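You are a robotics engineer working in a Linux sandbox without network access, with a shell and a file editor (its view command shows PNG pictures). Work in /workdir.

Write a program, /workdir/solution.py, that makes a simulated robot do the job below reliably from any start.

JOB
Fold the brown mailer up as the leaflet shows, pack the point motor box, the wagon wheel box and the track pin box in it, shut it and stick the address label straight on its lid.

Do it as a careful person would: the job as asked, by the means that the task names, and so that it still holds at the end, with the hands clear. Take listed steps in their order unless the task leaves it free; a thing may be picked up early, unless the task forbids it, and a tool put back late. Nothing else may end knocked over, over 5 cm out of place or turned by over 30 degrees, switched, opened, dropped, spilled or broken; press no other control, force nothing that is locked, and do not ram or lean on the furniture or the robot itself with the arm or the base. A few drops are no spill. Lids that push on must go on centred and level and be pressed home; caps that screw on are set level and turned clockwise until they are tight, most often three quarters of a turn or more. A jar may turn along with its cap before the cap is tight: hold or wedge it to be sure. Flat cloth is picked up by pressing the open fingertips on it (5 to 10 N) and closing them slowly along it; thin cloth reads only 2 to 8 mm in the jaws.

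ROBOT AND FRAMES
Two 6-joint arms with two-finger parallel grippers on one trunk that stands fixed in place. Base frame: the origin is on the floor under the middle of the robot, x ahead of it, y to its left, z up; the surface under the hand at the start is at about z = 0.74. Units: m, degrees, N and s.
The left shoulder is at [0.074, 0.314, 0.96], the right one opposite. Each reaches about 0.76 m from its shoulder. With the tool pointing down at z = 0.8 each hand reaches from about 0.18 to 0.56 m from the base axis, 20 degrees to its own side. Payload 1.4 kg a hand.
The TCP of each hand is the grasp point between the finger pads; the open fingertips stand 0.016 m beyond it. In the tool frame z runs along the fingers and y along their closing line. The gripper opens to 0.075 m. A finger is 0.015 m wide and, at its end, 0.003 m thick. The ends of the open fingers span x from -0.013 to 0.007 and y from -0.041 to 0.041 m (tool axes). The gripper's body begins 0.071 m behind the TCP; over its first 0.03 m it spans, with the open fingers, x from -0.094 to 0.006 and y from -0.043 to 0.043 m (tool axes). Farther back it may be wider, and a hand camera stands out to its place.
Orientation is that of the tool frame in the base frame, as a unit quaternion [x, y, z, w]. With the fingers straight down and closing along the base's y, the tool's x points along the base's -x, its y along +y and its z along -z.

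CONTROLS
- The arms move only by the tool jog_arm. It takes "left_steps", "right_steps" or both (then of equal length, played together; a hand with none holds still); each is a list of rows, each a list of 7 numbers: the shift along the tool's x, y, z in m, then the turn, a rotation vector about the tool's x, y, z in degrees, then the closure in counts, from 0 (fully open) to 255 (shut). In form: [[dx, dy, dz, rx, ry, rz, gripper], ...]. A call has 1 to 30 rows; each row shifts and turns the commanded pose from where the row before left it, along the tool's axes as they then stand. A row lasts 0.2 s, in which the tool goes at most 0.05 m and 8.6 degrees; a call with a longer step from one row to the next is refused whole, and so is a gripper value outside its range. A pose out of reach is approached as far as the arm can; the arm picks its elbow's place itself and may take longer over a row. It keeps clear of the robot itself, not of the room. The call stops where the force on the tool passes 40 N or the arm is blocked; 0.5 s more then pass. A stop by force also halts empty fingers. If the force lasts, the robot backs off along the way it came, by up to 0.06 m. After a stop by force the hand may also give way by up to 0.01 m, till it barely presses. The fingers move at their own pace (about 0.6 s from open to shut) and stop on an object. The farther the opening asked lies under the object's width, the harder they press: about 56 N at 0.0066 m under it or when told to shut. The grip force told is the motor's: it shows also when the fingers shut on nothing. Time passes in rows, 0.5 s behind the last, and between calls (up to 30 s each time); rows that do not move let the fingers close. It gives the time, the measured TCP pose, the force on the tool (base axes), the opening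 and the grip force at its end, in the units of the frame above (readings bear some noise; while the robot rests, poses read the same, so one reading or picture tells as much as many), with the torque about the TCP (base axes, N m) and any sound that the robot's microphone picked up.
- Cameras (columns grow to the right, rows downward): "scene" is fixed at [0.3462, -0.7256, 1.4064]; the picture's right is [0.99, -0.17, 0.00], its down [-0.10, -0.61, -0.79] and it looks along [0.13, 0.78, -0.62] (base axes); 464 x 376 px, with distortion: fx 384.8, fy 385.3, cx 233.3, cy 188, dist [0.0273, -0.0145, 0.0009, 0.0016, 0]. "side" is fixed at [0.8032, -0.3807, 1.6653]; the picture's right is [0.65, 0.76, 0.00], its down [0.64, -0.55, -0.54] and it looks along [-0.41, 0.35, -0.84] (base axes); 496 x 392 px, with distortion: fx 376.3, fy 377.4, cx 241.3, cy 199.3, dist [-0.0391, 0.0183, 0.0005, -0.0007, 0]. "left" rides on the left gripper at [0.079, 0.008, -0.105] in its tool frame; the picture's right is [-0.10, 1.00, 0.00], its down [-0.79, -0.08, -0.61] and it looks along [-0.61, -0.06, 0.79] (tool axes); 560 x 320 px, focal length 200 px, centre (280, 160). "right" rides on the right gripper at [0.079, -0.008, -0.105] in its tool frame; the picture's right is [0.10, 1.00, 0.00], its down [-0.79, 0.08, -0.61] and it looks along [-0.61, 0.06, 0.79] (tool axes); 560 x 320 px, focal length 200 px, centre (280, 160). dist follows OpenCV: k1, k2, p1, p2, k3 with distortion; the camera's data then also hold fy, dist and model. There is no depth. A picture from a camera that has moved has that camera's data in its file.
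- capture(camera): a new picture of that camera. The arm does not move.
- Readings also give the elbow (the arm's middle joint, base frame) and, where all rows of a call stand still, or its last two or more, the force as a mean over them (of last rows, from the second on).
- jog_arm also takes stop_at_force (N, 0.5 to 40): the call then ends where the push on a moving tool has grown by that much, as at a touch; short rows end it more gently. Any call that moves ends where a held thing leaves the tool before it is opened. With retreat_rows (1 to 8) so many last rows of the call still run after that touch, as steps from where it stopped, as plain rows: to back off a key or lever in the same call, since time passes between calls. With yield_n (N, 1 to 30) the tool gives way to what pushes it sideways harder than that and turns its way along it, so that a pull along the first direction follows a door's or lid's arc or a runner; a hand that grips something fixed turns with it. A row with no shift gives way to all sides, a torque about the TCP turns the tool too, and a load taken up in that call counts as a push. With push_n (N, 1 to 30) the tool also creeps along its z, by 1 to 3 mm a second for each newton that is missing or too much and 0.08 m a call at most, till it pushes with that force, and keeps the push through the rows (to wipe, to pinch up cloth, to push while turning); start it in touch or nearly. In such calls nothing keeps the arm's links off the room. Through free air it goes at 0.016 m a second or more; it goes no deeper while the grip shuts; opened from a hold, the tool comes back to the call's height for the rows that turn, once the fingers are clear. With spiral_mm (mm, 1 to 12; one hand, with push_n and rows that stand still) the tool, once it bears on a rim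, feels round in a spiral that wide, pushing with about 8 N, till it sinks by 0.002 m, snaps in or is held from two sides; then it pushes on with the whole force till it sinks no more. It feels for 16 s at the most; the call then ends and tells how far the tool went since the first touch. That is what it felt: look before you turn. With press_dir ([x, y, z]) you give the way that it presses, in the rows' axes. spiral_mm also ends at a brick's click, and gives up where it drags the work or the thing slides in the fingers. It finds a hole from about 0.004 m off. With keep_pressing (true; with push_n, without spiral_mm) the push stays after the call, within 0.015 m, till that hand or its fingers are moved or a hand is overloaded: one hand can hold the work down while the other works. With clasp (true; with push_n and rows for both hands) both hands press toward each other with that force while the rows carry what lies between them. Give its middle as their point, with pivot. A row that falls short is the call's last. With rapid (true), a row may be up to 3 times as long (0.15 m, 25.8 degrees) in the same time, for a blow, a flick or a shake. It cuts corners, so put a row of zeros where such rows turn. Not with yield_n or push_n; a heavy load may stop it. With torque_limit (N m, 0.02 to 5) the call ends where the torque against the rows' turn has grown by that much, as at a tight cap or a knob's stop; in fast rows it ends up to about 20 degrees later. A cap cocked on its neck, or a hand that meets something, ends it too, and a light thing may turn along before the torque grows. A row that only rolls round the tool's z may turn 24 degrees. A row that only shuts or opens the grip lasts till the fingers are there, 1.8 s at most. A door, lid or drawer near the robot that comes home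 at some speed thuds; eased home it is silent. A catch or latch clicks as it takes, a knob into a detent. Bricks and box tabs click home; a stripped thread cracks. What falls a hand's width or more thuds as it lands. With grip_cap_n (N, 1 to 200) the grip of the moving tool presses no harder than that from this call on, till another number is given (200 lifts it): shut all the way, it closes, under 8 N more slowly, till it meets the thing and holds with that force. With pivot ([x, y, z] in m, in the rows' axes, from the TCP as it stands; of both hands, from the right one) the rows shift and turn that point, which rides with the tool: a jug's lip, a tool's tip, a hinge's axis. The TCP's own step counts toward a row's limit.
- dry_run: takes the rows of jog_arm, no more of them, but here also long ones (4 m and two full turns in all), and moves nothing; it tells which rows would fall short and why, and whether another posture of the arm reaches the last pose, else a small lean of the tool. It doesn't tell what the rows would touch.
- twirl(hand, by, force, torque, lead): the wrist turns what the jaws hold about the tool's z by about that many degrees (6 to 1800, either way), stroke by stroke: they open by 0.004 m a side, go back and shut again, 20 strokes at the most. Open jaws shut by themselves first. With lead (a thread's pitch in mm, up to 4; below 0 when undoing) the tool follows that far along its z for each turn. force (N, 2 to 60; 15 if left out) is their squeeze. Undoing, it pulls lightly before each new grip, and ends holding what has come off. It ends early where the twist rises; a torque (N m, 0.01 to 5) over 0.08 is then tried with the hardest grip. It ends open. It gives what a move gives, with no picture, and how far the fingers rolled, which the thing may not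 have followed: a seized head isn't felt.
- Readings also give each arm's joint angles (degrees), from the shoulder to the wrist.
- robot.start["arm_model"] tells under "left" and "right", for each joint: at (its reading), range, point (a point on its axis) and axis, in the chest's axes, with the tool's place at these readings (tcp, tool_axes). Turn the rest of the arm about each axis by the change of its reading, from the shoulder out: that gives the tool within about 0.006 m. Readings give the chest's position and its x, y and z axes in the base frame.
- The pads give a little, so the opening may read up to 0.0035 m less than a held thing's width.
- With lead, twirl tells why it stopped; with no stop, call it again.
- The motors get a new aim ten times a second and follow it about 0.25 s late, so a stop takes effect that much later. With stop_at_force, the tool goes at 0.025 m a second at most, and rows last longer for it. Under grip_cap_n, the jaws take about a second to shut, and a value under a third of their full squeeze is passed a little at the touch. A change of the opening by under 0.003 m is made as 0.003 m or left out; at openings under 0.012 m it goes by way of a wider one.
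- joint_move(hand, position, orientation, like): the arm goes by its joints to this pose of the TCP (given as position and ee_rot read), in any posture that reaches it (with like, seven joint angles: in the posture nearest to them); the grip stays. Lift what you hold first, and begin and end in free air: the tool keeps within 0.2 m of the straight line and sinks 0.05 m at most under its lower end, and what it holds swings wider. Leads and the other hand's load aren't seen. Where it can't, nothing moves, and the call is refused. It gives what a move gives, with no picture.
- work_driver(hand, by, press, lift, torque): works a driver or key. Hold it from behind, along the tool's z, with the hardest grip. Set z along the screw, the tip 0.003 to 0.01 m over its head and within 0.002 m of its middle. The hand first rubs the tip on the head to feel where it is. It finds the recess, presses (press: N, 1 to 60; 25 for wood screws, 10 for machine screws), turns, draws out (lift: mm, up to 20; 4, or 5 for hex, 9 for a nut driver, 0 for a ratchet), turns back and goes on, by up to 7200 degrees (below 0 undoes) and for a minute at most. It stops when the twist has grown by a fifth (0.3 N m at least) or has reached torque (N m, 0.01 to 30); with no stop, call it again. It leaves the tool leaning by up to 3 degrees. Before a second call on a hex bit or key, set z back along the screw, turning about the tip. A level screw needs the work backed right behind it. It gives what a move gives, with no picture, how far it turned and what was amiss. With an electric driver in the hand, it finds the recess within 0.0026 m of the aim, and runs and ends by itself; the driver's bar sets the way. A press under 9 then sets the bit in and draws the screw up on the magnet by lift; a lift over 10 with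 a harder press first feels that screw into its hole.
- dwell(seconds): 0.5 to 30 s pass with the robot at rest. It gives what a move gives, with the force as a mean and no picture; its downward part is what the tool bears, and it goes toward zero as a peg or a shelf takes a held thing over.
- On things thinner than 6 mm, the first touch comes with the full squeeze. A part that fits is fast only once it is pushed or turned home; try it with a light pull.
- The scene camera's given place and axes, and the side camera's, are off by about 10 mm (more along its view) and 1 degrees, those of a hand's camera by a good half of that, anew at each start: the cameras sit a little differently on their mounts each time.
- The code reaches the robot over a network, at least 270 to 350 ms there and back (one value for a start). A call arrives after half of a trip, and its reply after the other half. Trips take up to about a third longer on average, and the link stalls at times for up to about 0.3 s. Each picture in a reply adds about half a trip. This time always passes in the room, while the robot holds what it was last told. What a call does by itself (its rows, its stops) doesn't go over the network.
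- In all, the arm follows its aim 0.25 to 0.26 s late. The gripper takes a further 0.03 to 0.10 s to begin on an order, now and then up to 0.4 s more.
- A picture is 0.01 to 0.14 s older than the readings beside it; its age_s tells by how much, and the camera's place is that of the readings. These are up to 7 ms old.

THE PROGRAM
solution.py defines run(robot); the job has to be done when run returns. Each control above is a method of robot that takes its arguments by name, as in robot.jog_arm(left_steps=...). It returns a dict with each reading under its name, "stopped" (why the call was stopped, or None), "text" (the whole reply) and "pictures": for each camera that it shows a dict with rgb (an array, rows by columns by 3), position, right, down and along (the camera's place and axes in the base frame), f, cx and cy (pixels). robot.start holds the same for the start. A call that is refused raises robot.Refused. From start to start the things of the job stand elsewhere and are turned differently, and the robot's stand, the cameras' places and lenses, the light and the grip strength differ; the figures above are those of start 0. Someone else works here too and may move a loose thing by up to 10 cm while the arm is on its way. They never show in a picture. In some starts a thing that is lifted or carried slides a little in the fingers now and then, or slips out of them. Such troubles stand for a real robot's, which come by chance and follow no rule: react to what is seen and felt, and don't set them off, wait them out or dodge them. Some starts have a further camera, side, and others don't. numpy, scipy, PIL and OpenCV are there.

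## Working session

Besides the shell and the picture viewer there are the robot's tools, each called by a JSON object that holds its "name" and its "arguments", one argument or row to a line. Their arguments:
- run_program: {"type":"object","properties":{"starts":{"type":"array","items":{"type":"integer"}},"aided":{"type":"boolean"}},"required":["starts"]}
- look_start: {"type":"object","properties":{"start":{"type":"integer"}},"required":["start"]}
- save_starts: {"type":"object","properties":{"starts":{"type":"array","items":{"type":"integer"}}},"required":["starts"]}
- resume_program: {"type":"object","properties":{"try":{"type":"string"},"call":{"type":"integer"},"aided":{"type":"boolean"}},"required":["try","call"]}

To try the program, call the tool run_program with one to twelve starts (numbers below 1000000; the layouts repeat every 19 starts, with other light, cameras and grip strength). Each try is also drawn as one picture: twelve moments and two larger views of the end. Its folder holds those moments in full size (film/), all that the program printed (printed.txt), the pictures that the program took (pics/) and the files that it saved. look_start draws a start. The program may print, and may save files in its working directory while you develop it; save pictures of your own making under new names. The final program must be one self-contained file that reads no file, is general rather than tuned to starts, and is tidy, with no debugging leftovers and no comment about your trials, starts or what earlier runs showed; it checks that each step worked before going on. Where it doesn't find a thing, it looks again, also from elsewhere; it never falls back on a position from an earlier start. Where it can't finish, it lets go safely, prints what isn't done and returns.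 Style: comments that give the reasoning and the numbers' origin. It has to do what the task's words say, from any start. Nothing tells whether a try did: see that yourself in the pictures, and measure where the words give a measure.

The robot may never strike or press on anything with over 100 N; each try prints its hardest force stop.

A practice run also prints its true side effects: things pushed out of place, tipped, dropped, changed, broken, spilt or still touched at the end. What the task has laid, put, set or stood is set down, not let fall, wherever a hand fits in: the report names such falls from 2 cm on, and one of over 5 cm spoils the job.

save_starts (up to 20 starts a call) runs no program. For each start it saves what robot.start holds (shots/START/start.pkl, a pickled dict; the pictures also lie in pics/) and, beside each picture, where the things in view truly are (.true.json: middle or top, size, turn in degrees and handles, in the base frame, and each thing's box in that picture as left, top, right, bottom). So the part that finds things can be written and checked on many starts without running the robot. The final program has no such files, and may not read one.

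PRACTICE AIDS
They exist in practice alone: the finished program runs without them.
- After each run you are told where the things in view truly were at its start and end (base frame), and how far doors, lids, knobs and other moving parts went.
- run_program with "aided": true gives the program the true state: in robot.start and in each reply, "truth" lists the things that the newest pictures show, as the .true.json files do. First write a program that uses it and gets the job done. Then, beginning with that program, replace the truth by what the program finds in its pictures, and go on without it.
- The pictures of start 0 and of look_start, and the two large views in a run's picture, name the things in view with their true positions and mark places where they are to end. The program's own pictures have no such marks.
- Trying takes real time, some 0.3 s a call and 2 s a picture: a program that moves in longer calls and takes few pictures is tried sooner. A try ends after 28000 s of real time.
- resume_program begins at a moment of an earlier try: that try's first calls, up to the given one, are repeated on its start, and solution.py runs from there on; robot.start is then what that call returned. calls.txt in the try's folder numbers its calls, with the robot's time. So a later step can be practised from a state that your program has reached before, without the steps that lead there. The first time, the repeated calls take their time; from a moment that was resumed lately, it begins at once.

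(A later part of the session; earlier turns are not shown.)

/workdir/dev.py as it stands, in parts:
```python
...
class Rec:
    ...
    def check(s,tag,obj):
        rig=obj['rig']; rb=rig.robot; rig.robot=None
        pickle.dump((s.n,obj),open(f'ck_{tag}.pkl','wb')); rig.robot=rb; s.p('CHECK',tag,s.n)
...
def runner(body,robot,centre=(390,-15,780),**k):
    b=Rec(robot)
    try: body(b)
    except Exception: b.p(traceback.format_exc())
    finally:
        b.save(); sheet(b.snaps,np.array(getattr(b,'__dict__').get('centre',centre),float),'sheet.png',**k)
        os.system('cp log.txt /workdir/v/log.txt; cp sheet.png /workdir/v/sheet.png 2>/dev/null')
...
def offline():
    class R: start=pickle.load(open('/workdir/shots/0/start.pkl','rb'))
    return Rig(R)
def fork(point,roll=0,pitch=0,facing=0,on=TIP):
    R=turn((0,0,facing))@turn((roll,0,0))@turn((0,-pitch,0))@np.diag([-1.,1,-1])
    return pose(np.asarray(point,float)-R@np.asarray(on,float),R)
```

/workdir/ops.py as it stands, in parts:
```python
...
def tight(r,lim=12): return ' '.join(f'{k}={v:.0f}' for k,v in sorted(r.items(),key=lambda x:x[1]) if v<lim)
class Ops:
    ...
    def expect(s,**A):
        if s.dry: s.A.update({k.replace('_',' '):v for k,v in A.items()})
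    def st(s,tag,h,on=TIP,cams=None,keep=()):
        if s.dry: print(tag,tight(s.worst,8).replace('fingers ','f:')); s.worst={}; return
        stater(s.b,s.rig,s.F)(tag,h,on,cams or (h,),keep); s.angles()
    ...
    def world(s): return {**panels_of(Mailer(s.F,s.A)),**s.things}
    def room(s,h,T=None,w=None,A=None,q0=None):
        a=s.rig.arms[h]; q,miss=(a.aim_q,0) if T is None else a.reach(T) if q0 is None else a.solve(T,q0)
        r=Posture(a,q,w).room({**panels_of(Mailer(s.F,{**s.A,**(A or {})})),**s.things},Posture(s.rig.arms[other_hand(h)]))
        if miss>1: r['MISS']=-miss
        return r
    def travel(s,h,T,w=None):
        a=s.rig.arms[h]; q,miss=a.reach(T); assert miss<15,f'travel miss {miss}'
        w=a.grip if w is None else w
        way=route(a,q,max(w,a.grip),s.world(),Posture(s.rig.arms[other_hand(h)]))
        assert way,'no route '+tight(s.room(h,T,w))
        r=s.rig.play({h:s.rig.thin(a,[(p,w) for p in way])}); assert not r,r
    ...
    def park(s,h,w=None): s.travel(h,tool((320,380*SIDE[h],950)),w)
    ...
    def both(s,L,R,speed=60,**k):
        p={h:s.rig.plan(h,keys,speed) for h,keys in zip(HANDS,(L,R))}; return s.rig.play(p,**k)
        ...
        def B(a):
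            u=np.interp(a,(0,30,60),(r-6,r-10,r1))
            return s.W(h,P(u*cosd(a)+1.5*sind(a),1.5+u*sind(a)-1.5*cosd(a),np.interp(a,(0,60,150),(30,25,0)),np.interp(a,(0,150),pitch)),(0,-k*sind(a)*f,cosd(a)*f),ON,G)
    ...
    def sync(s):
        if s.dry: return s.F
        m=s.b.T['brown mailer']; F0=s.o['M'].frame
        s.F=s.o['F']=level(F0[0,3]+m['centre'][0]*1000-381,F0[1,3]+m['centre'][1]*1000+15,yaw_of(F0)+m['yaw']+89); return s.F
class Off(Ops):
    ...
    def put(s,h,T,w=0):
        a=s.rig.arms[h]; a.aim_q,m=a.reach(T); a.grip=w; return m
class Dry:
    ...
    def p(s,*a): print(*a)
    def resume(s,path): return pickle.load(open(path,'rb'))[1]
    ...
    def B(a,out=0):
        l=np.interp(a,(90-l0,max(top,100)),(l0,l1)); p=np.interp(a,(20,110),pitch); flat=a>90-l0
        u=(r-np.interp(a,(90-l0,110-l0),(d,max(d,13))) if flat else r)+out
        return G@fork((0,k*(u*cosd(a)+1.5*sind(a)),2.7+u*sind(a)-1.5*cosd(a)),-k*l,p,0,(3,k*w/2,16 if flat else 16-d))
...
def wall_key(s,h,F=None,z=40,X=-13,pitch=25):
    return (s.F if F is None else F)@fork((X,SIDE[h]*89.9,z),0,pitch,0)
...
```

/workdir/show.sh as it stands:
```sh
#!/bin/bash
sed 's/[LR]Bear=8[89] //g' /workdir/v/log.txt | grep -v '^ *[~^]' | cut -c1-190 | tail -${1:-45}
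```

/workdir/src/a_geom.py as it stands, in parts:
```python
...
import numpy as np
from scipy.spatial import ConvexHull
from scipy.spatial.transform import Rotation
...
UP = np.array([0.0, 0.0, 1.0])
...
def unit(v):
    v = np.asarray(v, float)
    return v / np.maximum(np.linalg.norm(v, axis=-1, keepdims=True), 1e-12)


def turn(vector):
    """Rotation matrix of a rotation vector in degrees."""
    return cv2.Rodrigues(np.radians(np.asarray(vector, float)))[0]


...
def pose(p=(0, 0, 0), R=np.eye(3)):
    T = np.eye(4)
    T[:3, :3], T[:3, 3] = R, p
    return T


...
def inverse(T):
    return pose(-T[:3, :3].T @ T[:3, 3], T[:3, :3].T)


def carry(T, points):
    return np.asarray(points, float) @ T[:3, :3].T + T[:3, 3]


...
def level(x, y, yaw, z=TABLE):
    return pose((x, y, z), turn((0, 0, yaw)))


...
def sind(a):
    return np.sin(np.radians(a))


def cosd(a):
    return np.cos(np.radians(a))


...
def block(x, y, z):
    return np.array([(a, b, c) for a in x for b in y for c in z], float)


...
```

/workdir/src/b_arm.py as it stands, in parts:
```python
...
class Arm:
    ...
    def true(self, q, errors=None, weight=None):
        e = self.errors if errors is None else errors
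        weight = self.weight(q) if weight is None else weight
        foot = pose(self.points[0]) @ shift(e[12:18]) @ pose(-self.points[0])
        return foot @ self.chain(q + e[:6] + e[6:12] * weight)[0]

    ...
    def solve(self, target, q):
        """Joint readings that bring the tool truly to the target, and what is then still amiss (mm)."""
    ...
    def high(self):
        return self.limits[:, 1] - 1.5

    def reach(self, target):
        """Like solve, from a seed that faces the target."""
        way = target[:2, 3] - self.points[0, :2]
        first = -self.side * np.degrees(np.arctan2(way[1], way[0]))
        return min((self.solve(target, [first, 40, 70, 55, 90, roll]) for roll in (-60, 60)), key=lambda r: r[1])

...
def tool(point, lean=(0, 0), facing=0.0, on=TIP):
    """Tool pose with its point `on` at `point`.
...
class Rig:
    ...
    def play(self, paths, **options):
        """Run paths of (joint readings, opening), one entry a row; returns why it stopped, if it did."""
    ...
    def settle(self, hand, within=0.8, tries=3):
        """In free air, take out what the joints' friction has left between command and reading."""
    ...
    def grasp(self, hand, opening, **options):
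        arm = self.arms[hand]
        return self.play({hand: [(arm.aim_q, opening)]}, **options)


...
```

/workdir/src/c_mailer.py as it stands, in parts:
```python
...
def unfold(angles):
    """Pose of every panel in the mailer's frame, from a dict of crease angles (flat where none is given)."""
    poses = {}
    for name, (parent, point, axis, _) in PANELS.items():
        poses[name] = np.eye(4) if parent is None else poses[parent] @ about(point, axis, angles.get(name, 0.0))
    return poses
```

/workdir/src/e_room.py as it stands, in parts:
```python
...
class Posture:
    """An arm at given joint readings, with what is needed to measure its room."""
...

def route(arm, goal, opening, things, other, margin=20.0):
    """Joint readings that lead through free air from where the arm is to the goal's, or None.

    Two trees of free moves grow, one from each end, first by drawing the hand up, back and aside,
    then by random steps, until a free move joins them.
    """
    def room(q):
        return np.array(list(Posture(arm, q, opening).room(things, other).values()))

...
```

```bash
cd /workdir && cat >> ops.py <<'E'
TRAY={'front':89.5,'back':90,**{f'{h} {n}':90 for h in HANDS for n in ('front ear','back ear','outer','top','inner')}}
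def inplane(U,point,d,cam):
    z=unit(np.array(d,float)); x=np.array(cam,float); x=unit(x-z*(x@z)); R=np.array([x,np.cross(z,x),z]).T
    return pose((0,0,1.2))@U@pose(np.array(point,float)-R@TIP,R)
def wing_key(s,h,phi,a,g=32,u=62,v=38):
    k=SIDE[h]; U=s.F@unfold({'back':90,'lid':phi,h+' wing':a})[h+' wing']
    return inplane(U,(129.7+u,k*(82+v),1.5),(-cosd(g),-k*sind(g),0),(-sind(g),k*cosd(g),0))
def tuck_key(s,h,phi,t,beta,cam=1,v=42,y=58):
    k=SIDE[h]; U=s.F@unfold({'back':90,'lid':phi,'tuck':t})['tuck']
    return inplane(U,(239.7+v,k*y,1.5),(-cosd(beta),-k*sind(beta),0),cam*np.array((sind(beta),-k*cosd(beta),0)))
Ops.wing_key=wing_key; Ops.tuck_key=tuck_key
E
cat > t2.py <<'E'
from ops import *
for X in (370,400,430,460):
  print('X',X)
  s=Off(level(X,-10,0),dict(TRAY))
  for phi,a in ((0,0),(0,50),(5,95),(25,95),(45,92)):
    s.A.update({'lid':phi,'left wing':a,'right wing':a}); ms=[s.put(h,s.wing_key(h,phi,a),3) for h in HANDS]
    print(' ',phi,a,*[f"{m:.0f} {np.round(s.rig.arms[h].aim_q).astype(int)} "+tight({n:v for n,v in s.room(h).items() if n!=f'fingers {h} wing'},10).replace('fingers ','f:') for h,m in zip(HANDS,ms)])
E
python3 t2.py; python3 -c "
from ops import *
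print(offline().arms['left'].limits)"
```

```text
X 370
  0 0 0 [ 20  25  95  48  60 -67]  0 [ 17  24  96  49  60 -70] 
  0 50 0 [ 30  10 117  21  85  -9]  0 [ 27   8 119  21  83 -11] 
  5 95 0 [ 43  13 114  25 116  42] tuck=2 f:tuck=4 0 [ 41  10 118  23 115  39] tuck=2 f:tuck=4
  25 95 0 [ 53   9 137  -7 134  42] tuck=2 f:tuck=4 0 [ 50   6 141  -9 132  39] tuck=2 f:tuck=4
  45 92 0 [ 61  26 153 -63 149  24] tuck=2 stand=4 f:tuck=4 0 [ 59  25 158 -68 147  23] tuck=2 stand=4 f:tuck=4
X 400
  0 0 0 [ 19  31  85  52  60 -68]  0 [ 16  31  86  53  59 -71] 
  0 50 0 [ 27  16 110  23  83 -11]  0 [ 24  14 112  23  82 -13] 
  5 95 0 [ 40  18 109  25 115  39] tuck=2 f:tuck=4 0 [ 38  15 113  23 114  36] tuck=2 f:tuck=4
  25 95 0 [ 49  13 133 -10 131  37] tuck=2 f:tuck=4 0 [ 46  10 137 -12 129  35] tuck=2 f:tuck=4
  45 92 0 [ 56  29 150 -66 144  20] tuck=2 f:tuck=4 0 [ 53  28 154 -70 142  19] tuck=2 f:tuck=4
X 430
  0 0 0 [ 17  38  74  57  60 -70]  0 [ 15  37  75  58  59 -73] 
  0 50 0 [ 25  21 102  25  82 -13]  0 [ 23  20 104  25  81 -15] 
  5 95 0 [ 37  22 103  26 114  36] tuck=2 f:tuck=4 0 [ 35  20 107  23 112  34] tuck=2 f:tuck=4
  25 95 0 [ 45  16 129 -11 128  34] tuck=2 f:tuck=4 0 [ 42  14 133 -14 127  31] tuck=2 f:tuck=4
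  45 92 0 [ 51  31 146 -66 140  17] tuck=2 f:tuck=4 0 [ 48  30 150 -70 138  16] tuck=2 f:tuck=4
X 460
  0 0 0 [ 16  46  60  64  59 -71]  0 [ 14  45  62  64  59 -74] 
  0 50 0 [ 24  27  94  28  81 -14]  0 [ 21  25  96  28  80 -16] 
  5 95 0 [ 35  27  96  27 112  34] tuck=2 f:tuck=4 0 [ 32  25 100  25 111  32] tuck=2 f:tuck=4
  25 95 0 [ 41  20 124 -12 126  31] tuck=2 f:tuck=4 0 [ 39  18 128 -14 124  29] tuck=2 f:tuck=4
  45 92 0 [ 47  33 141 -65 136  15] tuck=2 f:tuck=4 0 [ 44  32 145 -69 134  14] tuck=2 f:tuck=4
[[-148.  173.]
 [ -88.  118.]
 [   2.  175.]
 [ -88.   88.]
 [   2.  178.]
 [-118.  118.]]
```

```bash
cd /workdir && cat > t2.py <<'E'
from ops import *
for X,Y in ((370,-10),(430,-10),(430,-70)):
  print('X',X,Y)
  s=Off(level(X,Y,0),{**TRAY,'left wing':90,'right wing':90}); h='left'; a=s.rig.arms[h]; s.put('right',tool((320,-380,950)))
  for cam,beta in itertools.product((1,-1),(0,30,50,65,80,90)):
    q=None; out=[]
    for phi,t in ((45,0),(42,20),(40,40),(38,60),(36,80),(35,100),(35,110)):
        T=s.tuck_key(h,phi,t,beta,cam,v=42 if beta>20 else 45,y=58 if beta>20 else 30); q,m=a.reach(T) if q is None else a.solve(T,q)
        r=s.room(h,T,3,{'lid':phi,'tuck':t},q); r={n:v for n,v in r.items() if n!='fingers tuck'}
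        n=min(r,key=r.get); out.append(f"{t}:{r[n]:.0f}"+(n.replace('fingers ','f:').replace('left ','') if r[n]<6 else ''))
    print(' ',cam,beta,*out)
E
python3 t2.py
```

```text
X 370 -10
  1 0 0:-48MISS 20:-34MISS 40:-3MISS 60:-35MISS 80:-87MISS 100:-142MISS 110:-172MISS
  1 30 0:28 20:29 40:-16MISS 60:-57MISS 80:-101MISS 100:-144MISS 110:-165MISS
  1 50 0:30 20:26 40:-16MISS 60:-48MISS 80:-76MISS 100:-101MISS 110:-111MISS
  1 65 0:25 20:22 40:-12MISS 60:-32MISS 80:-50MISS 100:-65MISS 110:-71MISS
  1 80 0:15 20:15 40:-7MISS 60:-15MISS 80:-22MISS 100:-28MISS 110:-30MISS
  1 90 0:-12MISS 20:-18MISS 40:-5MISS 60:-4MISS 80:-3MISS 100:-3MISS 110:-3MISS
  -1 0 0:26 20:27 40:17 60:-26MISS 80:-81MISS 100:-138MISS 110:-170MISS
  -1 30 0:28 20:27 40:7 60:-50MISS 80:-100MISS 100:-153MISS 110:-180MISS
  -1 50 0:30 20:25 40:-15MISS 60:-56MISS 80:-97MISS 100:-139MISS 110:-164MISS
  -1 65 0:25 20:29 40:-20MISS 60:-50MISS 80:-80MISS 100:-124MISS 110:-151MISS
  -1 80 0:33 20:31 40:-17MISS 60:-32MISS 80:-70MISS 100:-136MISS 110:-133MISS
  -1 90 0:-3MISS 20:-8MISS 40:-13MISS 60:-16MISS 80:-66MISS 100:-100MISS 110:-126MISS
X 430 -10
  1 0 0:-31MISS 20:-16MISS 40:24 60:-38MISS 80:-92MISS 100:-150MISS 110:-181MISS
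  1 30 0:28 20:29 40:-7MISS 60:-52MISS 80:-94MISS 100:-134MISS 110:-151MISS
  1 50 0:30 20:26 40:-7MISS 60:-38MISS 80:-67MISS 100:-92MISS 110:-102MISS
  1 65 0:25 20:22 40:-2MISS 60:-22MISS 80:-41MISS 100:-57MISS 110:-63MISS
  1 80 0:15 20:15 40:13 60:-7MISS 80:-14MISS 100:-21MISS 110:-24MISS
  1 90 0:-10MISS 20:10 40:9 60:8 80:7 100:3f:wing 110:-1f:wing
  -1 0 0:26 20:27 40:24 60:-29stand 80:-79MISS 100:-135MISS 110:-164MISS
  -1 30 0:28 20:27 40:23 60:-48MISS 80:-97MISS 100:-149MISS 110:-174MISS
  -1 50 0:30 20:25 40:-9MISS 60:-50MISS 80:-89MISS 100:-130MISS 110:-158MISS
  -1 65 0:25 20:29 40:-11MISS 60:-40MISS 80:-68MISS 100:-120MISS 110:-151MISS
  -1 80 0:33 20:31 40:-8MISS 60:-22MISS 80:-51MISS 100:-112MISS 110:-125MISS
  -1 90 0:29 20:-2MISS 40:-6MISS 60:-9MISS 80:-43MISS 100:-81MISS 110:-133MISS
X 430 -70
  1 0 0:-44MISS 20:-26MISS 40:24 60:-30MISS 80:-84MISS 100:-140MISS 110:-174MISS
  1 30 0:28 20:29 40:14 60:-45MISS 80:-88MISS 100:-128MISS 110:-146MISS
  1 50 0:30 20:26 40:-3MISS 60:-34MISS 80:-63MISS 100:-88MISS 110:-99MISS
  1 65 0:25 20:22 40:19 60:-20MISS 80:-38MISS 100:-54MISS 110:-60MISS
  1 80 0:-7MISS 20:15 40:13 60:-5MISS 80:-12MISS 100:-18MISS 110:-21MISS
  1 90 0:-18MISS 20:-2MISS 40:9 60:8 80:7 100:3f:wing 110:-1f:wing
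  -1 0 0:26 20:27 40:24 60:-47stand 80:-72MISS 100:-127MISS 110:-156MISS
  -1 30 0:28 20:27 40:23 60:-37MISS 80:-86MISS 100:-136MISS 110:-162MISS
  -1 50 0:30 20:25 40:-2MISS 60:-42MISS 80:-81MISS 100:-119MISS 110:-143MISS
  -1 65 0:25 20:29 40:-7MISS 60:-36MISS 80:-62MISS 100:-101MISS 110:-126MISS
  -1 80 0:33 20:31 40:-7MISS 60:-22MISS 80:-41MISS 100:-84MISS 110:-109MISS
  -1 90 0:29 20:-1MISS 40:-7MISS 60:-11MISS 80:-30MISS 100:-74MISS 110:-99MISS
```

```bash
cd /workdir && cat >> ops.py <<'E'
CORNER=np.array([8,0,16.])
def pack(s,name,size,c,yaw,y,push=None,pitch=34):
    rig=s.rig; h='left'; L,Wd,H=size; off=(pitch-34)*1.5-1
    G=fork((off,0,2.5),0,pitch,0,CORNER); B=level(c[0],c[1],yaw,746)
    s.travel(h,pose((0,0,50))@B@G,min(75,Wd+22)); rig.settle(h); rig.go(h,B@G); rig.settle(h); rig.grasp(h,Wd-6); s.st('grip',h)
    rig.go(h,pose((0,0,60))@B@G); P=lambda z:s.F@level(6,y,0,3+1.2+z)@G
    s.travel(h,P(85)); rig.settle(h); rig.go(h,P(10)); rig.settle(h); rig.go(h,P(-1.5),speed=30); s.st('down',h); rig.grasp(h,Wd+6)
    Q=lambda y,z:s.F@fork((5,y,7+z),0,34,0,CORNER)
    if push: rig.go(h,P(24),(P(24),0),Q(push[0],24),Q(push[0],0)); rig.go(h,Q(push[1],0),speed=50); rig.go(h,Q(push[0],0),Q(push[0],85))
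    else: rig.go(h,P(85))
    s.st('packed',h)
    if not s.dry: s.b.p('    ',name,carry(inverse(s.F),np.array(s.b.T[name]['centre'])*1000),s.b.T[name]['yaw'])
Ops.pack=pack
def wings(s,top=46,**kw):
    rig=s.rig; kw={'g':36,'u':62,'v':41,**kw}; K=lambda h,phi,a:s.wing_key(h,phi,a,**kw)
    for h in HANDS:
        s.travel(h,K(h,0,0)@pose((0,0,-45)),30); rig.settle(h); rig.go(h,K(h,0,0))
    rig.play({h:[(rig.arms[h].aim_q,0)] for h in HANDS}); s.st('gripped','left')
    def run(way):
        rig.play({h:[(rig.arms[h].solve(K(h,*x),rig.arms[h].aim_q)[0],0) for x in way] for h in HANDS}) if 0 else None
        P={h:[] for h in HANDS}
        for h in HANDS:
            q=rig.arms[h].aim_q
            for x in way: q=rig.arms[h].solve(K(h,*x),q)[0]; P[h].append((q,0))
        rig.play(P); s.expect(lid=way[-1][0],left_wing=way[-1][1],right_wing=way[-1][1])
    run([(0,a) for a in np.linspace(0,96,20)[1:]]); s.st('wings','left',cams=HANDS)
    run([(p,96) for p in np.linspace(0,28,10)[1:]]); s.st('lid28','left',cams=HANDS)
    run([(p,np.interp(p,(28,top),(96,92))) for p in np.linspace(28,top,7)[1:]]); s.st('lid46','left',cams=HANDS+('side',),keep=('side',))
    rig.play({h:[(rig.arms[h].aim_q,14)] for h in HANDS}); s.st('open','left',cams=HANDS)
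    s.both(*[[K(h,top,92)@pose((0,0,-45))] for h in HANDS],speed=80); s.st('free','left',cams=HANDS+('side',),keep=('side',))
Ops.wings=wings
E
cat > solution.py <<'E'
import sys; sys.path.insert(0,'/workdir')
from ops import *
def body(b):
    o=b.resume('/workdir/runs/060_start0/ck_tray.pkl'); s=Ops(b,o); rig=s.rig; s.A.update(TRAY); h='left'
    s.pack('point motor box',(85,50,17),(573,393),-5,-20,(18,-22))
    s.pack('wagon wheel box',(75,45,16),(565,311),-5,16,(-15,26))
    s.pack('track pin box',(60,40,16),(557,229),-5,2.5); s.st('all',h,keep=(h,)); s.park(h); s.sync(); b.check('packed',o)
    s.wings(); s.sync(); b.check('wings',o)
def run(robot): runner(body,robot,centre=(380,-15,820),size=330,span=420,cols=3)
if __name__=='__main__': body(Dry())
E
python3 solution.py
```

```text
grip 
down f:floor=2 f:tuck=8 f:lid=8
packed f:floor=2
grip 
down f:floor=2 f:lid=8 f:tuck=8
packed f:floor=2
grip Traceback (most recent call last):
  File "/workdir/solution.py", line 10, in <module>
    if __name__=='__main__': body(Dry())
                             ~~~~^^^^^^^
  File "/workdir/solution.py", line 7, in body
    s.pack('track pin box',(60,40,16),(557,229),-5,2.5); s.st('all',h,keep=(h,)); s.park(h); s.sync(); b.check('packed',o)
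    ~~~~~~^^^^^^^^^^^^^^^^^^^^^^^^^^^^^^^^^^^^^^^^^^^^^
  File "/workdir/ops.py", line 255, in pack
    s.travel(h,P(85)); rig.settle(h); rig.go(h,P(10)); rig.settle(h); rig.go(h,P(-1.5),speed=30); s.st('down',h); rig.grasp(h,Wd+6)
    ~~~~~~~~^^^^^^^^^
  File "/workdir/ops.py", line 36, in travel
    assert way,'no route '+tight(s.room(h,T,w))
           ^^^
AssertionError: no route 
```

```bash
cd /workdir && sed -i "s/assert way,'no route '+tight(s.room(h,T,w))/assert way,'no route '+tight(s.room(h,T,w),25)+' | '+tight(s.room(h),25)+f'{a.aim_q} {q}'/" ops.py && python3 solution.py 2>&1 | tail -1
```

```text
AssertionError: no route tuck=13 fingers tuck=15 fingers lid=24 | [ 8.6 38.1 93.9 13.9 92.6  2.4] [ 50.5  28.7 100.7  27.  115.7  44.7]
```

```bash
cd /workdir && cat > t2.py <<'E'
from ops import *
o=Dry().resume('/workdir/runs/060_start0/ck_tray.pkl'); s=Ops(Dry(),o); s.A.update(TRAY); a=s.rig.arms['left']
q0=np.array([8.6,38.1,93.9,13.9,92.6,2.4]); q1=np.array([50.5,28.7,100.7,27,115.7,44.7])
for t in np.linspace(0,1,11):
    print(round(t,1),tight(Posture(a,q0+(q1-q0)*t,34).room(s.world(),Posture(s.rig.arms['right'])),22))
T=a.true(q1)
for way in ((0,0,1),-T[:3,2],(0,1,1)):
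  for d in (35,80,150): q=a.solve(pose(d*unit(way))@T,q1)[0]; print(way,d,tight(Posture(a,q,34).room(s.world(),Posture(s.rig.arms['right'])),22))
E
python3 t2.py
```

```text
0.0 
0.1 
0.2 left wing=21
0.3 left wing=7
0.4 lid=5 left wing=6 tuck=8 fingers lid=16 fingers left wing=18
0.5 left wing=-7 lid=-6 tuck=-6 fingers lid=5 fingers left wing=5 fingers tuck=22
0.6 tuck=-26 lid=-17 left wing=-17 fingers left wing=-1 fingers lid=-1 fingers tuck=13
0.7 tuck=-17 lid=-12 fingers left wing=-8 fingers lid=-8 left wing=-7 fingers tuck=4 fingers back=13 fingers left back ear=15 fingers left top=15 fingers left inner=15 fingers left outer=15
0.8 fingers lid=-8 fingers tuck=-8 tuck=-5 lid=2 fingers left wing=4 left wing=6 fingers back=12
0.9 fingers tuck=-1 tuck=-1 fingers lid=6 lid=16 left wing=18 fingers back=20 fingers left wing=21
1.0 tuck=13 fingers tuck=15
(0, 0, 1) 35 tuck=11 fingers tuck=18
(0, 0, 1) 80 
(0, 0, 1) 150 
[-0.6  0.   0.8] 35 
[-0.6  0.   0.8] 80 
[-0.6  0.   0.8] 150 
(0, 1, 1) 35 tuck=11 fingers tuck=14
(0, 1, 1) 80 tuck=21 fingers tuck=21
(0, 1, 1) 150 
```

```bash
cd /workdir && python3 - <<'E'
s=open('src/e_room.py').read()
a=s.index('def route')
s=s[:a]+'''def route(arm, goal, opening, things, other, margin=18.0):
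    """Joint readings that lead through free air from where the arm is to the goal's, or None.

    The stops on offer lie up, back and aside from both ends, on the arm's own side, and at random
    near those. The shortest way over them is tried, and a leg that is not free is struck out.
    """
    def room(q):
        return np.array(list(Posture(arm, q, opening).room(things, other).values()))

    def far(a, b):
        return abs(a - b) @ [1, 1, 0.8, 0.4, 0.3, 0.2]      # about 8 mm of the hand's way a unit

    ends = [(q, room(q)) for q in (arm.aim_q, goal)]
    # The robot guards itself against its stand and its other arm, so there the margin only has to spare a refusal.
    margin = np.array([{"stand": 5, "other arm": 10}.get(n, margin) for n in Posture(arm).room(things, other)])

    def fits(q):
        """Near its ends a route may be as tight as they are; from there the margin grows."""
        return (room(q) >= np.min([margin] + [r - 2 + 0.5 * far(q, end) for end, r in ends], axis=0)).all()

    @cache
    def free(i, k):
        count = int(np.ceil(max(far(stops[i], stops[k]) / 2.5, 1)))
        return all(fits(stops[i] + (stops[k] - stops[i]) * n / count) for n in sorted(range(1, count), key=lambda n: -(n & -n)))

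    stops, dice = [arm.aim_q, goal], np.random.default_rng(0)
    for attempt in range(5):
        if attempt == 1:
            offers = [arm.reach(tool((x, y * arm.side, z)))[0] for x, y, z in block((300, 400), (250, 400), (900, 1000))]
            for q, _ in ends:
                T = arm.true(q)
                offers += [arm.solve(pose(distance * unit(way)) @ T, q)[0] for distance in (35, 80, 150)
                           for way in (UP, -T[:3, 2], (0, arm.side, 1), (-1, arm.side, 1), (0, arm.side, 0.2))]
        elif attempt:
            offers = [np.clip(stops[i] + dice.normal(0, [10, 10, 12, 18, 18, 30]), arm.low(), arm.high())
                      for i in dice.integers(len(stops), size=40)]
        stops += [q for q in offers if fits(q)] if attempt else []
        cost = far(np.array(stops)[:, None], np.array(stops)) + 5
        for _ in range(400):
            before = dijkstra(cost, indices=1, return_predecessors=True)[1]
            way = [0]
            while way[-1] > 1 or way == [0]:
                way.append(before[way[-1]])
            if way[-1] != 1:
                break
            blocked = next((leg for leg in zip(way, way[1:]) if not free(*sorted(leg))), None)
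            if not blocked:
                return [stops[i] for i in way[1:]]
            cost[blocked], cost[blocked[::-1]] = 0, 0
    return None
'''
open('src/e_room.py','w').write(s)
s=open('src/a_geom.py').read()
s=s.replace("from scipy.spatial import ConvexHull","from scipy.sparse.csgraph import dijkstra\nfrom scipy.spatial import ConvexHull")
open('src/a_geom.py','w').write(s)
E
time python3 solution.py
```

```text
grip 
down f:floor=2 f:tuck=8 f:lid=8
packed f:floor=2
grip Traceback (most recent call last):
  File "/workdir/solution.py", line 10, in <module>
    if __name__=='__main__': body(Dry())
                             ~~~~^^^^^^^
  File "/workdir/solution.py", line 6, in body
    s.pack('wagon wheel box',(75,45,16),(565,311),-5,16,(-15,26))
    ~~~~~~^^^^^^^^^^^^^^^^^^^^^^^^^^^^^^^^^^^^^^^^^^^^^^^^^^^^^^^
  File "/workdir/ops.py", line 255, in pack
    s.travel(h,P(85)); rig.settle(h); rig.go(h,P(10)); rig.settle(h); rig.go(h,P(-1.5),speed=30); s.st('down',h); rig.grasp(h,Wd+6)
    ~~~~~~~~^^^^^^^^^
  File "/workdir/ops.py", line 36, in travel
    assert way,'no route '+tight(s.room(h,T,w),25)+' | '+tight(s.room(h),25)+f'{a.aim_q} {q}'
           ^^^
AssertionError: no route fingers tuck=11 tuck=13 left wing=22 fingers left wing=23 fingers lid=24 | [-2.  38.8 92.9 14.5 86.8 -6.5] [ 49.3  26.6 104.   25.2 115.2  43.5]

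real	0m9.339s
user	0m9.340s
sys	0m0.069s
```

```bash
cd /workdir && cat > t2.py <<'E'
from ops import *
import time
o=Dry().resume('/workdir/runs/060_start0/ck_tray.pkl'); s=Ops(Dry(),o); s.A.update(TRAY); a=s.rig.arms['left']
q0=np.array([-2.,38.8,92.9,14.5,86.8,-6.5]); q1=np.array([49.3,26.6,104.,25.2,115.2,43.5]); O=Posture(s.rig.arms['right'])
t=time.time(); W=s.world(); Posture(a,q0,39).room(W,O); print(time.time()-t)
for q,ways in ((q1,((-.6,0,.8),(-1,1,1))),(q0,((0,0,1),(-1,1,1),(0,1,.2)))):
 T=a.true(q)
 for way in ways:
  for d in (0,10,20,35,80,150): qq,m=a.solve(pose(d*unit(way))@T,q); print(way,d,round(m),tight(Posture(a,qq,39).room(W,O),22))
for x,y,z in block((300,400),(250,400),(900,1000)): qq,m=a.reach(tool((x,y,z))); print(x,y,z,round(m),qq,tight(Posture(a,qq,39).room(W,O),22))
E
python3 t2.py
```

```text
0.009057283401489258
(-0.6, 0, 0.8) 0 0 fingers tuck=11 tuck=13
(-0.6, 0, 0.8) 10 0 fingers tuck=12 tuck=17
(-0.6, 0, 0.8) 20 0 tuck=18 fingers tuck=21
(-0.6, 0, 0.8) 35 0 
(-0.6, 0, 0.8) 80 0 
(-0.6, 0, 0.8) 150 0 
(-1, 1, 1) 0 0 fingers tuck=11 tuck=13
(-1, 1, 1) 10 0 fingers tuck=11 tuck=15
(-1, 1, 1) 20 0 fingers tuck=19 tuck=19
(-1, 1, 1) 35 0 
(-1, 1, 1) 80 0 
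(-1, 1, 1) 150 0 
(0, 0, 1) 0 0 
(0, 0, 1) 10 0 
(0, 0, 1) 20 0 
(0, 0, 1) 35 0 
(0, 0, 1) 80 0 
(0, 0, 1) 150 0 
(-1, 1, 1) 0 0 
(-1, 1, 1) 10 0 
(-1, 1, 1) 20 0 
(-1, 1, 1) 35 0 
(-1, 1, 1) 80 0 
(-1, 1, 1) 150 0 
(0, 1, 0.2) 0 0 
(0, 1, 0.2) 10 0 
(0, 1, 0.2) 20 0 
(0, 1, 0.2) 35 0 
(0, 1, 0.2) 80 0 
(0, 1, 0.2) 150 0 
300.0 250.0 900.0 0 [  9.8   7.  111.9  61.3  90.3   9.1] 
300.0 250.0 1000.0 0 [ 9.7  5.5 90.7 84.  90.3  8.9] 
300.0 400.0 900.0 0 [-19.    9.5 109.2  61.6  90.8 -19.7] 
300.0 400.0 1000.0 0 [-19.    8.1  87.9  84.3  90.8 -19.8] 
400.0 250.0 900.0 0 [ 7.3 28.2 84.1 67.9 90.4  6.5] 
400.0 250.0 1000.0 9 [ 7.2 25.9 65.3 86.5 90.3  6.4] 
400.0 400.0 900.0 0 [-14.4  30.3  81.2  68.9  90.7 -15.2] 
400.0 400.0 1000.0 11 [-14.4  27.5  63.2  86.5  90.9 -15.2] 
```

```bash
cd /workdir && python3 - <<'E'
s=open('src/e_room.py').read()
a=s.index('    stops, dice = ')
s=s[:a]+'''    def offers():
        """More and more stops: none, then the likely ones, then random ones."""
        yield []
        poses = [pose(distance * unit(way)) @ arm.true(q) for q, _ in ends for distance in (45, 130)
                 for way in (UP, -arm.true(q)[:3, 2], (-1, arm.side, 1), (0, arm.side, 0.2))]
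        yield ([arm.solve(T, ends[i // 8][0])[0] for i, T in enumerate(poses)]
               + [arm.reach(tool((x, y * arm.side, 940), (20, 0)))[0] for x, y in ((320, 240), (340, 400), (480, 420))])
        for _ in range(4):
            yield [np.clip(stops[i] + dice.normal(0, [10, 10, 12, 18, 18, 30]), arm.low(), arm.high())
                   for i in dice.integers(len(stops), size=25)]

    stops, dice = [arm.aim_q, goal], np.random.default_rng(0)
    for offer in offers():
        stops += filter(fits, offer)
        cost = (far(np.array(stops)[:, None], np.array(stops)) + 5) ** 2    # short legs are likelier to be free
        while (before := dijkstra(cost, indices=1, return_predecessors=True)[1])[0] > 0:
            way = [0]
            while way[-1] != 1:
                way.append(before[way[-1]])
            blocked = next((leg for leg in zip(way, way[1:]) if not free(*sorted(leg))), None)
            if not blocked:
                for i in range(len(way) - 2, 0, -1):
                    if free(*sorted((way[i - 1], way[i + 1]))):
                        del way[i]
                return [stops[i] for i in way[1:]]
            cost[blocked] = cost[blocked[::-1]] = 0
    return None
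'''
open('src/e_room.py','w').write(s)
E
time python3 solution.py
```

```text
grip 
down f:floor=2 f:tuck=8 f:lid=8
packed f:floor=2
grip 
down f:floor=2 f:lid=8 f:tuck=8
packed f:floor=2
grip Traceback (most recent call last):
  File "/workdir/solution.py", line 10, in <module>
    if __name__=='__main__': body(Dry())
                             ~~~~^^^^^^^
  File "/workdir/solution.py", line 7, in body
    s.pack('track pin box',(60,40,16),(557,229),-5,2.5); s.st('all',h,keep=(h,)); s.park(h); s.sync(); b.check('packed',o)
    ~~~~~~^^^^^^^^^^^^^^^^^^^^^^^^^^^^^^^^^^^^^^^^^^^^^
  File "/workdir/ops.py", line 255, in pack
    s.travel(h,P(85)); rig.settle(h); rig.go(h,P(10)); rig.settle(h); rig.go(h,P(-1.5),speed=30); s.st('down',h); rig.grasp(h,Wd+6)
    ~~~~~~~~^^^^^^^^^
  File "/workdir/ops.py", line 36, in travel
    assert way,'no route '+tight(s.room(h,T,w),25)+' | '+tight(s.room(h),25)+f'{a.aim_q} {q}'
           ^^^
AssertionError: no route tuck=13 fingers tuck=15 fingers lid=24 | [ 8.6 38.1 93.9 13.9 92.6  2.4] [ 50.5  28.7 100.7  27.  115.7  44.7]

real	0m8.029s
user	0m8.062s
sys	0m0.072s
```

```bash
cd /workdir && cat > t2.py <<'E'
from ops import *
o=Dry().resume('/workdir/runs/060_start0/ck_tray.pkl'); s=Ops(Dry(),o); s.A.update(TRAY); a=s.rig.arms['left']
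q0=np.array([8.6,38.1,93.9,13.9,92.6,2.4]); q1=np.array([50.5,28.7,100.7,27.,115.7,44.7]); O=Posture(s.rig.arms['right']); W=s.world()
far=lambda a,b:abs(a-b)@[1,1,.8,.4,.3,.2]
T=a.true(q1)
for way in (-T[:3,2],(-1,1,1)):
  for d in (0,8,16,24,32,45,70,100,130): qq,m=a.solve(pose(d*unit(way))@T,q1); print(d,round(m),far(qq,q1).round(1),tight(Posture(a,qq,34).room(W,O),26))
v=a.reach(tool((320,240,940),(20,0)))[0]
for t in np.linspace(0,1,6): print(tight(Posture(a,qq+(v-qq)*t,34).room(W,O),26),'|',tight(Posture(a,q0+(v-q0)*t,34).room(W,O),26))
E
python3 t2.py
```

```text
0 0 0.0 tuck=13 fingers tuck=15 fingers lid=25 fingers left back ear=26 lid=26
8 0 2.3 fingers tuck=10 tuck=17
16 0 4.6 fingers tuck=17 tuck=22
24 0 6.9 fingers tuck=24
32 0 9.2 
45 0 13.2 
70 0 20.9 fingers floor=26
100 0 30.6 
130 0 40.6 
0 0 0.0 tuck=13 fingers tuck=15 fingers lid=25 fingers left back ear=26 lid=26
8 0 3.1 fingers tuck=10 tuck=17
16 0 6.2 fingers tuck=16 tuck=21
24 0 9.2 tuck=21 fingers tuck=22
32 0 12.3 tuck=23 back=25
45 0 17.2 fingers right wing=26
70 0 26.4 
100 0 37.4 
130 0 48.0 
 | 
 | 
fingers lid=25 | 
 | 
 | 
 | 
```

```bash
cd /workdir && sed -i 's/\[r - 2 + 0.5 \* far(q, end) for end, r in ends\]/[np.minimum(r, r \/ 2) - 2 + 0.5 * far(q, end) for end, r in ends]/' src/e_room.py && time python3 solution.py
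```

```text
grip 
down f:floor=2 f:tuck=8 f:lid=8
packed f:floor=2
grip 
down f:floor=2 f:lid=8 f:tuck=8
packed f:floor=2
grip 
down f:floor=2 f:tuck=8 f:lid=8
packed f:floor=2
all 
gripped f:right wing=-3 f:left wing=-2
wings f:left wing=-1 f:right wing=-1 other arm=7
lid28 f:right wing=-2 f:left wing=-2 other arm=6
lid46 stand=-13 f:left wing=-3 f:right wing=-3 table=7 f:left top=8 f:right top=8
open stand=-13 f:right wing=5 f:left wing=5 table=7 f:left top=7 f:right top=7 tuck=8
free stand=-10 f:right wing=5 f:left wing=5
real	0m5.284s
user	0m5.329s
sys	0m0.029s
```

```bash
cd /workdir && sed -i 's/np.linspace(0,96,20)/np.linspace(0,94,20)/; s/\[(p,96) for p/[(p,94) for p/; s/(28,top),(96,92)/(28,top),(94,92)/' ops.py && cat >> ops.py <<'E'
def move(s,h,goal):
    rig=s.rig; s.travel(h,s.wall_key(h,z=100,pitch=30),24); rig.settle(h); rig.go(h,s.wall_key(h,pitch=30)); rig.grasp(h,0); s.F=goal
    rig.go(h,s.wall_key(h,pitch=30),speed=60); rig.settle(h); rig.grasp(h,22); rig.go(h,s.wall_key(h,z=100,pitch=30)); s.st('moved',h); s.sync()
Ops.move=move
E
sed -i "s/h='left'$/h='left'; s.move(h,level(415,-20,0))/" solution.py && python3 solution.py | tail -7
```

```text
all 
gripped f:right wing=-3 f:left wing=-2
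wings f:left wing=-1 f:right wing=-1
lid28 f:right wing=-2 f:left wing=-2
lid46 stand=-6 f:right wing=-3 f:left wing=-3 table=7 f:left top=8 f:right top=8
open stand=-6 f:right wing=5 f:left wing=5 table=7 f:left top=7 f:right top=8 tuck=8
free stand=-8 f:right wing=5 f:left wing=5
```

```bash
cd /workdir && sed -i "s/def wings(s,top=46/def wings(s,top=44/; s/kw={'g':36,'u':62,'v':41/kw={'g':33,'u':62,'v':43/" ops.py && python3 solution.py | tail -5
```

```text
wings f:left wing=-1 f:right wing=-1 tuck=7
lid28 f:right wing=-2 f:left wing=-2
lid46 f:right wing=-3 f:left wing=-3 f:left top=8 f:right top=8
open f:left wing=5 f:right wing=5 tuck=6 f:left top=8 f:right top=8
free f:right wing=5 f:left wing=5
```

{"name": "resume_program", "arguments": {
  "try": "060_start0",
  "call": 488,
  "aided": true
}}

```text
start 0: the program ran to its end; ended at 874 s after 103 calls; force stops 0; side effects: parcel right dust is still touched; parcel left dust is still touched; parcel flap is still touched; picture: runs/061_start0/film.png
truly, at the start (base frame, m): brown mailer middle [0.381, -0.015, 0.741], turned -89.0 degrees; point motor box middle [0.573, 0.393, 0.754], turned -5.0 degrees; brown mailer inside top [0.385, -0.015, 0.743], turned -89.0 degrees; wagon wheel box middle [0.565, 0.311, 0.754], turned -5.0 degrees; track pin box middle [0.557, 0.229, 0.754], turned -5.0 degrees; address label middle [0.507, -0.368, 0.815], turned -97.0 degrees; brown mailer right front ear middle [0.291, -0.131, 0.741], turned to -0.0 degrees (shut 90.0, open 0.0); brown mailer front wall middle [0.288, -0.016, 0.741], turned to 0.0 degrees (shut 90.0, open 0.0); brown mailer right outer wall middle [0.382, -0.145, 0.741], turned to -0.0 degrees (shut 90.0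, open 0.0); brown mailer right wall top middle [0.383, -0.185, 0.741], turned to 0.0 degrees (shut 90.0, open 0.0); brown mailer right inner wall middle [0.383, -0.224, 0.741], turned to 0.0 degrees (shut 90.0, open 0.0); brown mailer right back ear middle [0.474, -0.13, 0.741], turned to 0.0 degrees (shut 90.0, open 0.0); brown mailer back wall middle [0.474, -0.014, 0.741], turned to -0.0 degrees (shut 90.0, open 0.0); brown mailer left front ear middle [0.288, 0.099, 0.741], turned to -0.0 degrees (shut 90.0, open 0.0); brown mailer left outer wall middle [0.38, 0.115, 0.741], turned to -0.0 degrees (shut 90.0, open 0.0); brown mailer left back ear middle [0.472, 0.101, 0.741], turned to 0.0 degrees (shut 90.0, open 0.0)
truly, at the end (base frame, m): brown mailer middle [0.421, -0.018, 0.742], turned -93.0 degrees; point motor box middle [0.423, -0.073, 0.752], turned -3.0 degrees; brown mailer inside top [0.425, -0.018, 0.744], turned -93.0 degrees; wagon wheel box middle [0.432, 0.036, 0.752], turned -10.0 degrees; track pin box middle [0.426, -0.017, 0.752], turned -3.0 degrees; address label middle [0.507, -0.368, 0.815], turned -97.0 degrees; brown mailer right lid wing middle [0.444, -0.101, 0.868], turned to 90.9 degrees (shut 90.0, open 0.0); brown mailer left lid wing middle [0.452, 0.061, 0.869], turned to 92.7 degrees (shut 90.0, open 0.0); brown mailer right wall top middle [0.417, -0.108, 0.815], turned to 88.3 degrees (shut 90.0, open 0.0); brown mailer left wall top middle [0.425, 0.072, 0.816], turned to 89.5 degrees (shut 90.0, open 0.0); brown mailer lid middle [0.475, -0.021, 0.87], turned to 2.3 degrees (shut 90.0, open 0.0); brown mailer right inner wall middle [0.417, -0.104, 0.779], turned to 91.1 degrees (shut 90.0, open 0.0); brown mailer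 right outer wall middle [0.417, -0.112, 0.778], turned to 89.6 degrees (shut 90.0, open 0.0); brown mailer left inner wall middle [0.425, 0.068, 0.78], turned to 89.9 degrees (shut 90.0, open 0.0); brown mailer tuck flap middle [0.474, -0.022, 0.958], turned to -3.4 degrees (shut 90.0, open 0.0); brown mailer left outer wall middle [0.425, 0.075, 0.779], turned to 89.6 degrees (shut 90.0, open 0.0)
truly, parts that move: brown mailer right front ear turns from 90 (shut) to 0 (open) degrees: -0 at the start, -0 to 90 on the way, 89.5 at the end; brown mailer front wall turns from 90 (shut) to 0 (open) degrees: 0 at the start, 0 to 89.4 on the way, 89.4 at the end; brown mailer right outer wall turns from 90 (shut) to 0 (open) degrees: -0 at the start, -0 to 90.3 on the way, 89.6 at the end; brown mailer right wall top turns from 90 (shut) to 0 (open) degrees: 0 at the start, 0 to 89.1 on the way, 88.3 at the end; brown mailer right inner wall turns from 90 (shut) to 0 (open) degrees: 0 at the start, 0 to 101.6 on the way, 91.1 at the end; brown mailer right back ear turns from 90 (shut) to 0 (open) degrees: 0 at the start, 0 to 0 on the way, 0 at the end; brown mailer back wall turns from 90 (shut) to 0 (open) degrees: -0 at the start, -0 to 89.7 on the way, 89.7 at the end; brown mailer left front ear turns from 90 (shut) to 0 (open) degrees: -0 at the start, -0 to 90 on the way, 89.5 at the end
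```

```bash
cd /workdir && sed -i "s/^sed .* \/workdir/sed -E 's\/([LR](Owall|Fear|Bear|Wtop|Iwall)|[FB]wall)=(88|89|90|91) \/\/g' \/workdir/" show.sh && ./show.sh
```

```text
[501] moved [-13.4  93.7  93.5] [-0.1  0.1 -0.6] w22 M=[419, -21, 741],0,t0
[509] grip [153.6 420.7  12.1] [-1.  -0.3  1.4] w49 M=[419, -21, 741],0,t0
[520] down [  9.6 -19.6   8.6] [-2.   0.6  0.3] w49 M=[419, -21, 741],0,t0
[525] packed [10.4 19.6 93.4] [-0.6 -0.5 -0.1] w0 M=[419, -21, 741],0,t0
     point motor box [ 10.1 -46.8  11. ] -1.0
[534] grip [148.1 336.9  11.6] [-1.1  0.1  0.8] w44 M=[419, -21, 741],0,t0
[545] down [ 8.2 15.8  7.5] [0.3 0.6 2.1] w44 M=[419, -21, 741],0,t0
[550] packed [  7.8 -15.5  93.9] [ 0.9 -1.3 -0.3] w0 M=[419, -21, 741],0,t0
     wagon wheel box [12.3 52.2 11. ] -6.0
[559] grip [141.7 255.2  10.9] [-0.3  0.1  2.2] w38 M=[419, -21, 741],0,t0
[568] down [9.5 2.6 7.7] [0.1 0.3 0.7] w38 M=[419, -21, 741],0,t0
[571] packed [10.4  3.1 90.6] [ 0.1 -0.2 -1.7] w46 M=[419, -21, 741],0,t0
     track pin box [ 9.2  5.1 11. ] -1.0
[572] all [10.4  3.1 90.6] [ 0.1 -0.2 -1.7] w46 M=[419, -21, 741],0,t0
CHECK packed 573
[584] gripped [ 55.8 125.1 139.9] [-0.4  0.4  0.2] w2 M=[419, -21, 741],0,t0
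   STOP 585 stopped in row 19 (left hand): the arm was blocked (arm near the other arm); the commanded pose is now the mea
[587] wings [ 13.4  83.7 139.5] [-0.3 -0.6  2.9] w2 LLwing=86 Tflap=-2 RLwing=89 M=[419, -23, 742],0,t0
   NOTE 588 left hand out of reach, approa row 1 (row 1: the arm would meet the other arm; short by 0.004 m and 3.0 degrees)
[590] lid28 [ 15.   82.  138.5] [ 0.3  0.1 -0.8] w2 LLwing=93 lid=2 Tflap=-3 RLwing=91 M=[421, -18, 742],-3,t0
Traceback (most recent call last):
  File "/workdir/dev.py", line 55, in runner
    try: body(b)
  File "solution.py", line 8, in body
    s.wings(); s.sync(); b.check('wings',o)
  File "/workdir/ops.py", line 276, in wings
    run([(p,np.interp(p,(28,top),(94,92))) for p in np.linspace(28,top,7)[1:]]); s.st('lid46','left',cams=HANDS+('side',),keep=('side',))
  File "/workdir/ops.py", line 273, in run
    rig.play(P); s.expect(lid=way[-1][0],left_wing=way[-1][1],right_wing=way[-1][1])
  File "/workdir/src/b_arm.py", line 218, in play
    reply = self.note(self.robot.jog_arm(**rows, **options))
  File "/workdir/dev.py", line 13, in f
    r=getattr(s.r,n)(**k); s.log.append((n,k,r)); s.n+=1
Refused: row 1 steps farther than a row can; nothing moved
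```

View /workdir/v/sheet.png

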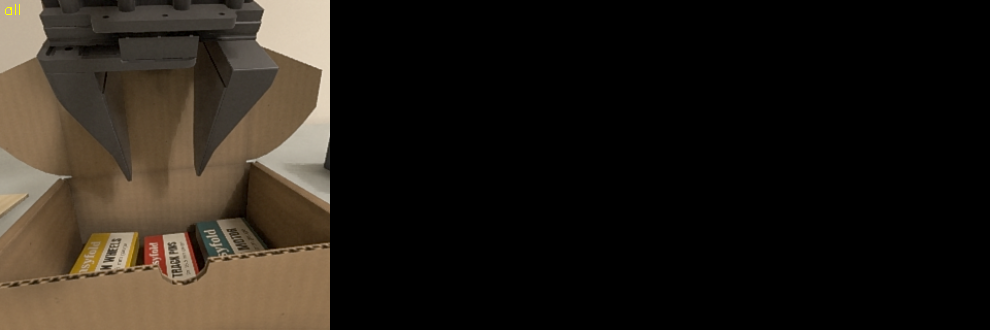

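```bash
cd /workdir
sed -i 's/np.linspace(0,94,20)/np.linspace(0,90.5,20)/; s/\[(p,94) for p/[(p,90.5) for p/; s/(28,top),(94,92)/(28,top),(90.5,90)/' ops.py
cat >> ops.py <<'E'
def tuck_bend(s,h='left',phi1=34,t1=50):
    rig=s.rig; K=lambda phi,t:s.tuck_key(h,phi,t,0,-1,v=44,y=20); phi=s.A['lid']; t0=s.A['tuck']
    s.travel(h,K(phi,t0)@pose((0,0,-45)),40); rig.settle(h); rig.go(h,K(phi,t0)); rig.grasp(h,0); s.st('grip',h)
    rig.go(h,*[K(phi+(phi1-phi)*x,t1*x) for x in np.linspace(0,1,6)[1:]],speed=70,slack=20); s.st('bent',h,cams=(h,'side'),keep=('side',))
    rig.go(h,*[K(phi1+(42-phi1)*x,t1-25*x) for x in (.5,1)],speed=70); rig.grasp(h,25); s.expect(lid=42,tuck=25); rig.go(h,K(42,25)@pose((0,0,-40)),slack=20); s.st('free',h,cams=(h,'side'))
def vee_key(s,h,phi,t,lean,v=52,y=10,w=None,u=None):
    U=unfold({'back':90,'lid':phi,'tuck':t}); A=carry(U['tuck'],(239.7+v,y,-1))+UP*1.2; n=U['lid'][:3,2]; c=carry(U['lid'],(239.7,y,-1))+UP*1.2
    e=np.array([cosd(lean),0,sind(lean)]); w=min(75,(c-A)@n/(e@n)) if w is None else w; k=SIDE[h]
    R=turn((0,-lean,0))@turn((0,0,-90*k))@np.diag([-1.,1,-1])
    return s.F@pose(A-R@(3,-k*w/2,16),R),w
Ops.tuck_bend=tuck_bend; Ops.vee_key=vee_key
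E
cat > solution.py <<'E'
import sys; sys.path.insert(0,'/workdir')
from ops import *
def body(b):
    o=b.resume('/workdir/runs/061_start0/ck_packed.pkl'); s=Ops(b,o); rig=s.rig; h='left'
    s.wings(); s.sync(); s.park('right'); b.check('wings',o)
    s.tuck_bend(); s.sync(); b.check('bent',o)
def run(robot): runner(body,robot,centre=(420,-15,820),size=330,span=380,cols=3)
if __name__=='__main__': body(Dry())
E
python3 solution.py
```

```text
gripped f:left wing=-2 f:right wing=-2
wings f:left wing=-1 f:right wing=-0
lid28 f:right wing=-2 f:left wing=-2
lid46 f:left wing=-2 f:right wing=-2 f:right top=8
open f:right wing=5 f:left wing=5 tuck=6 f:right top=8
free f:right wing=4 f:left wing=4
grip f:tuck=-2
bent f:tuck=-2
free f:tuck=-1
```

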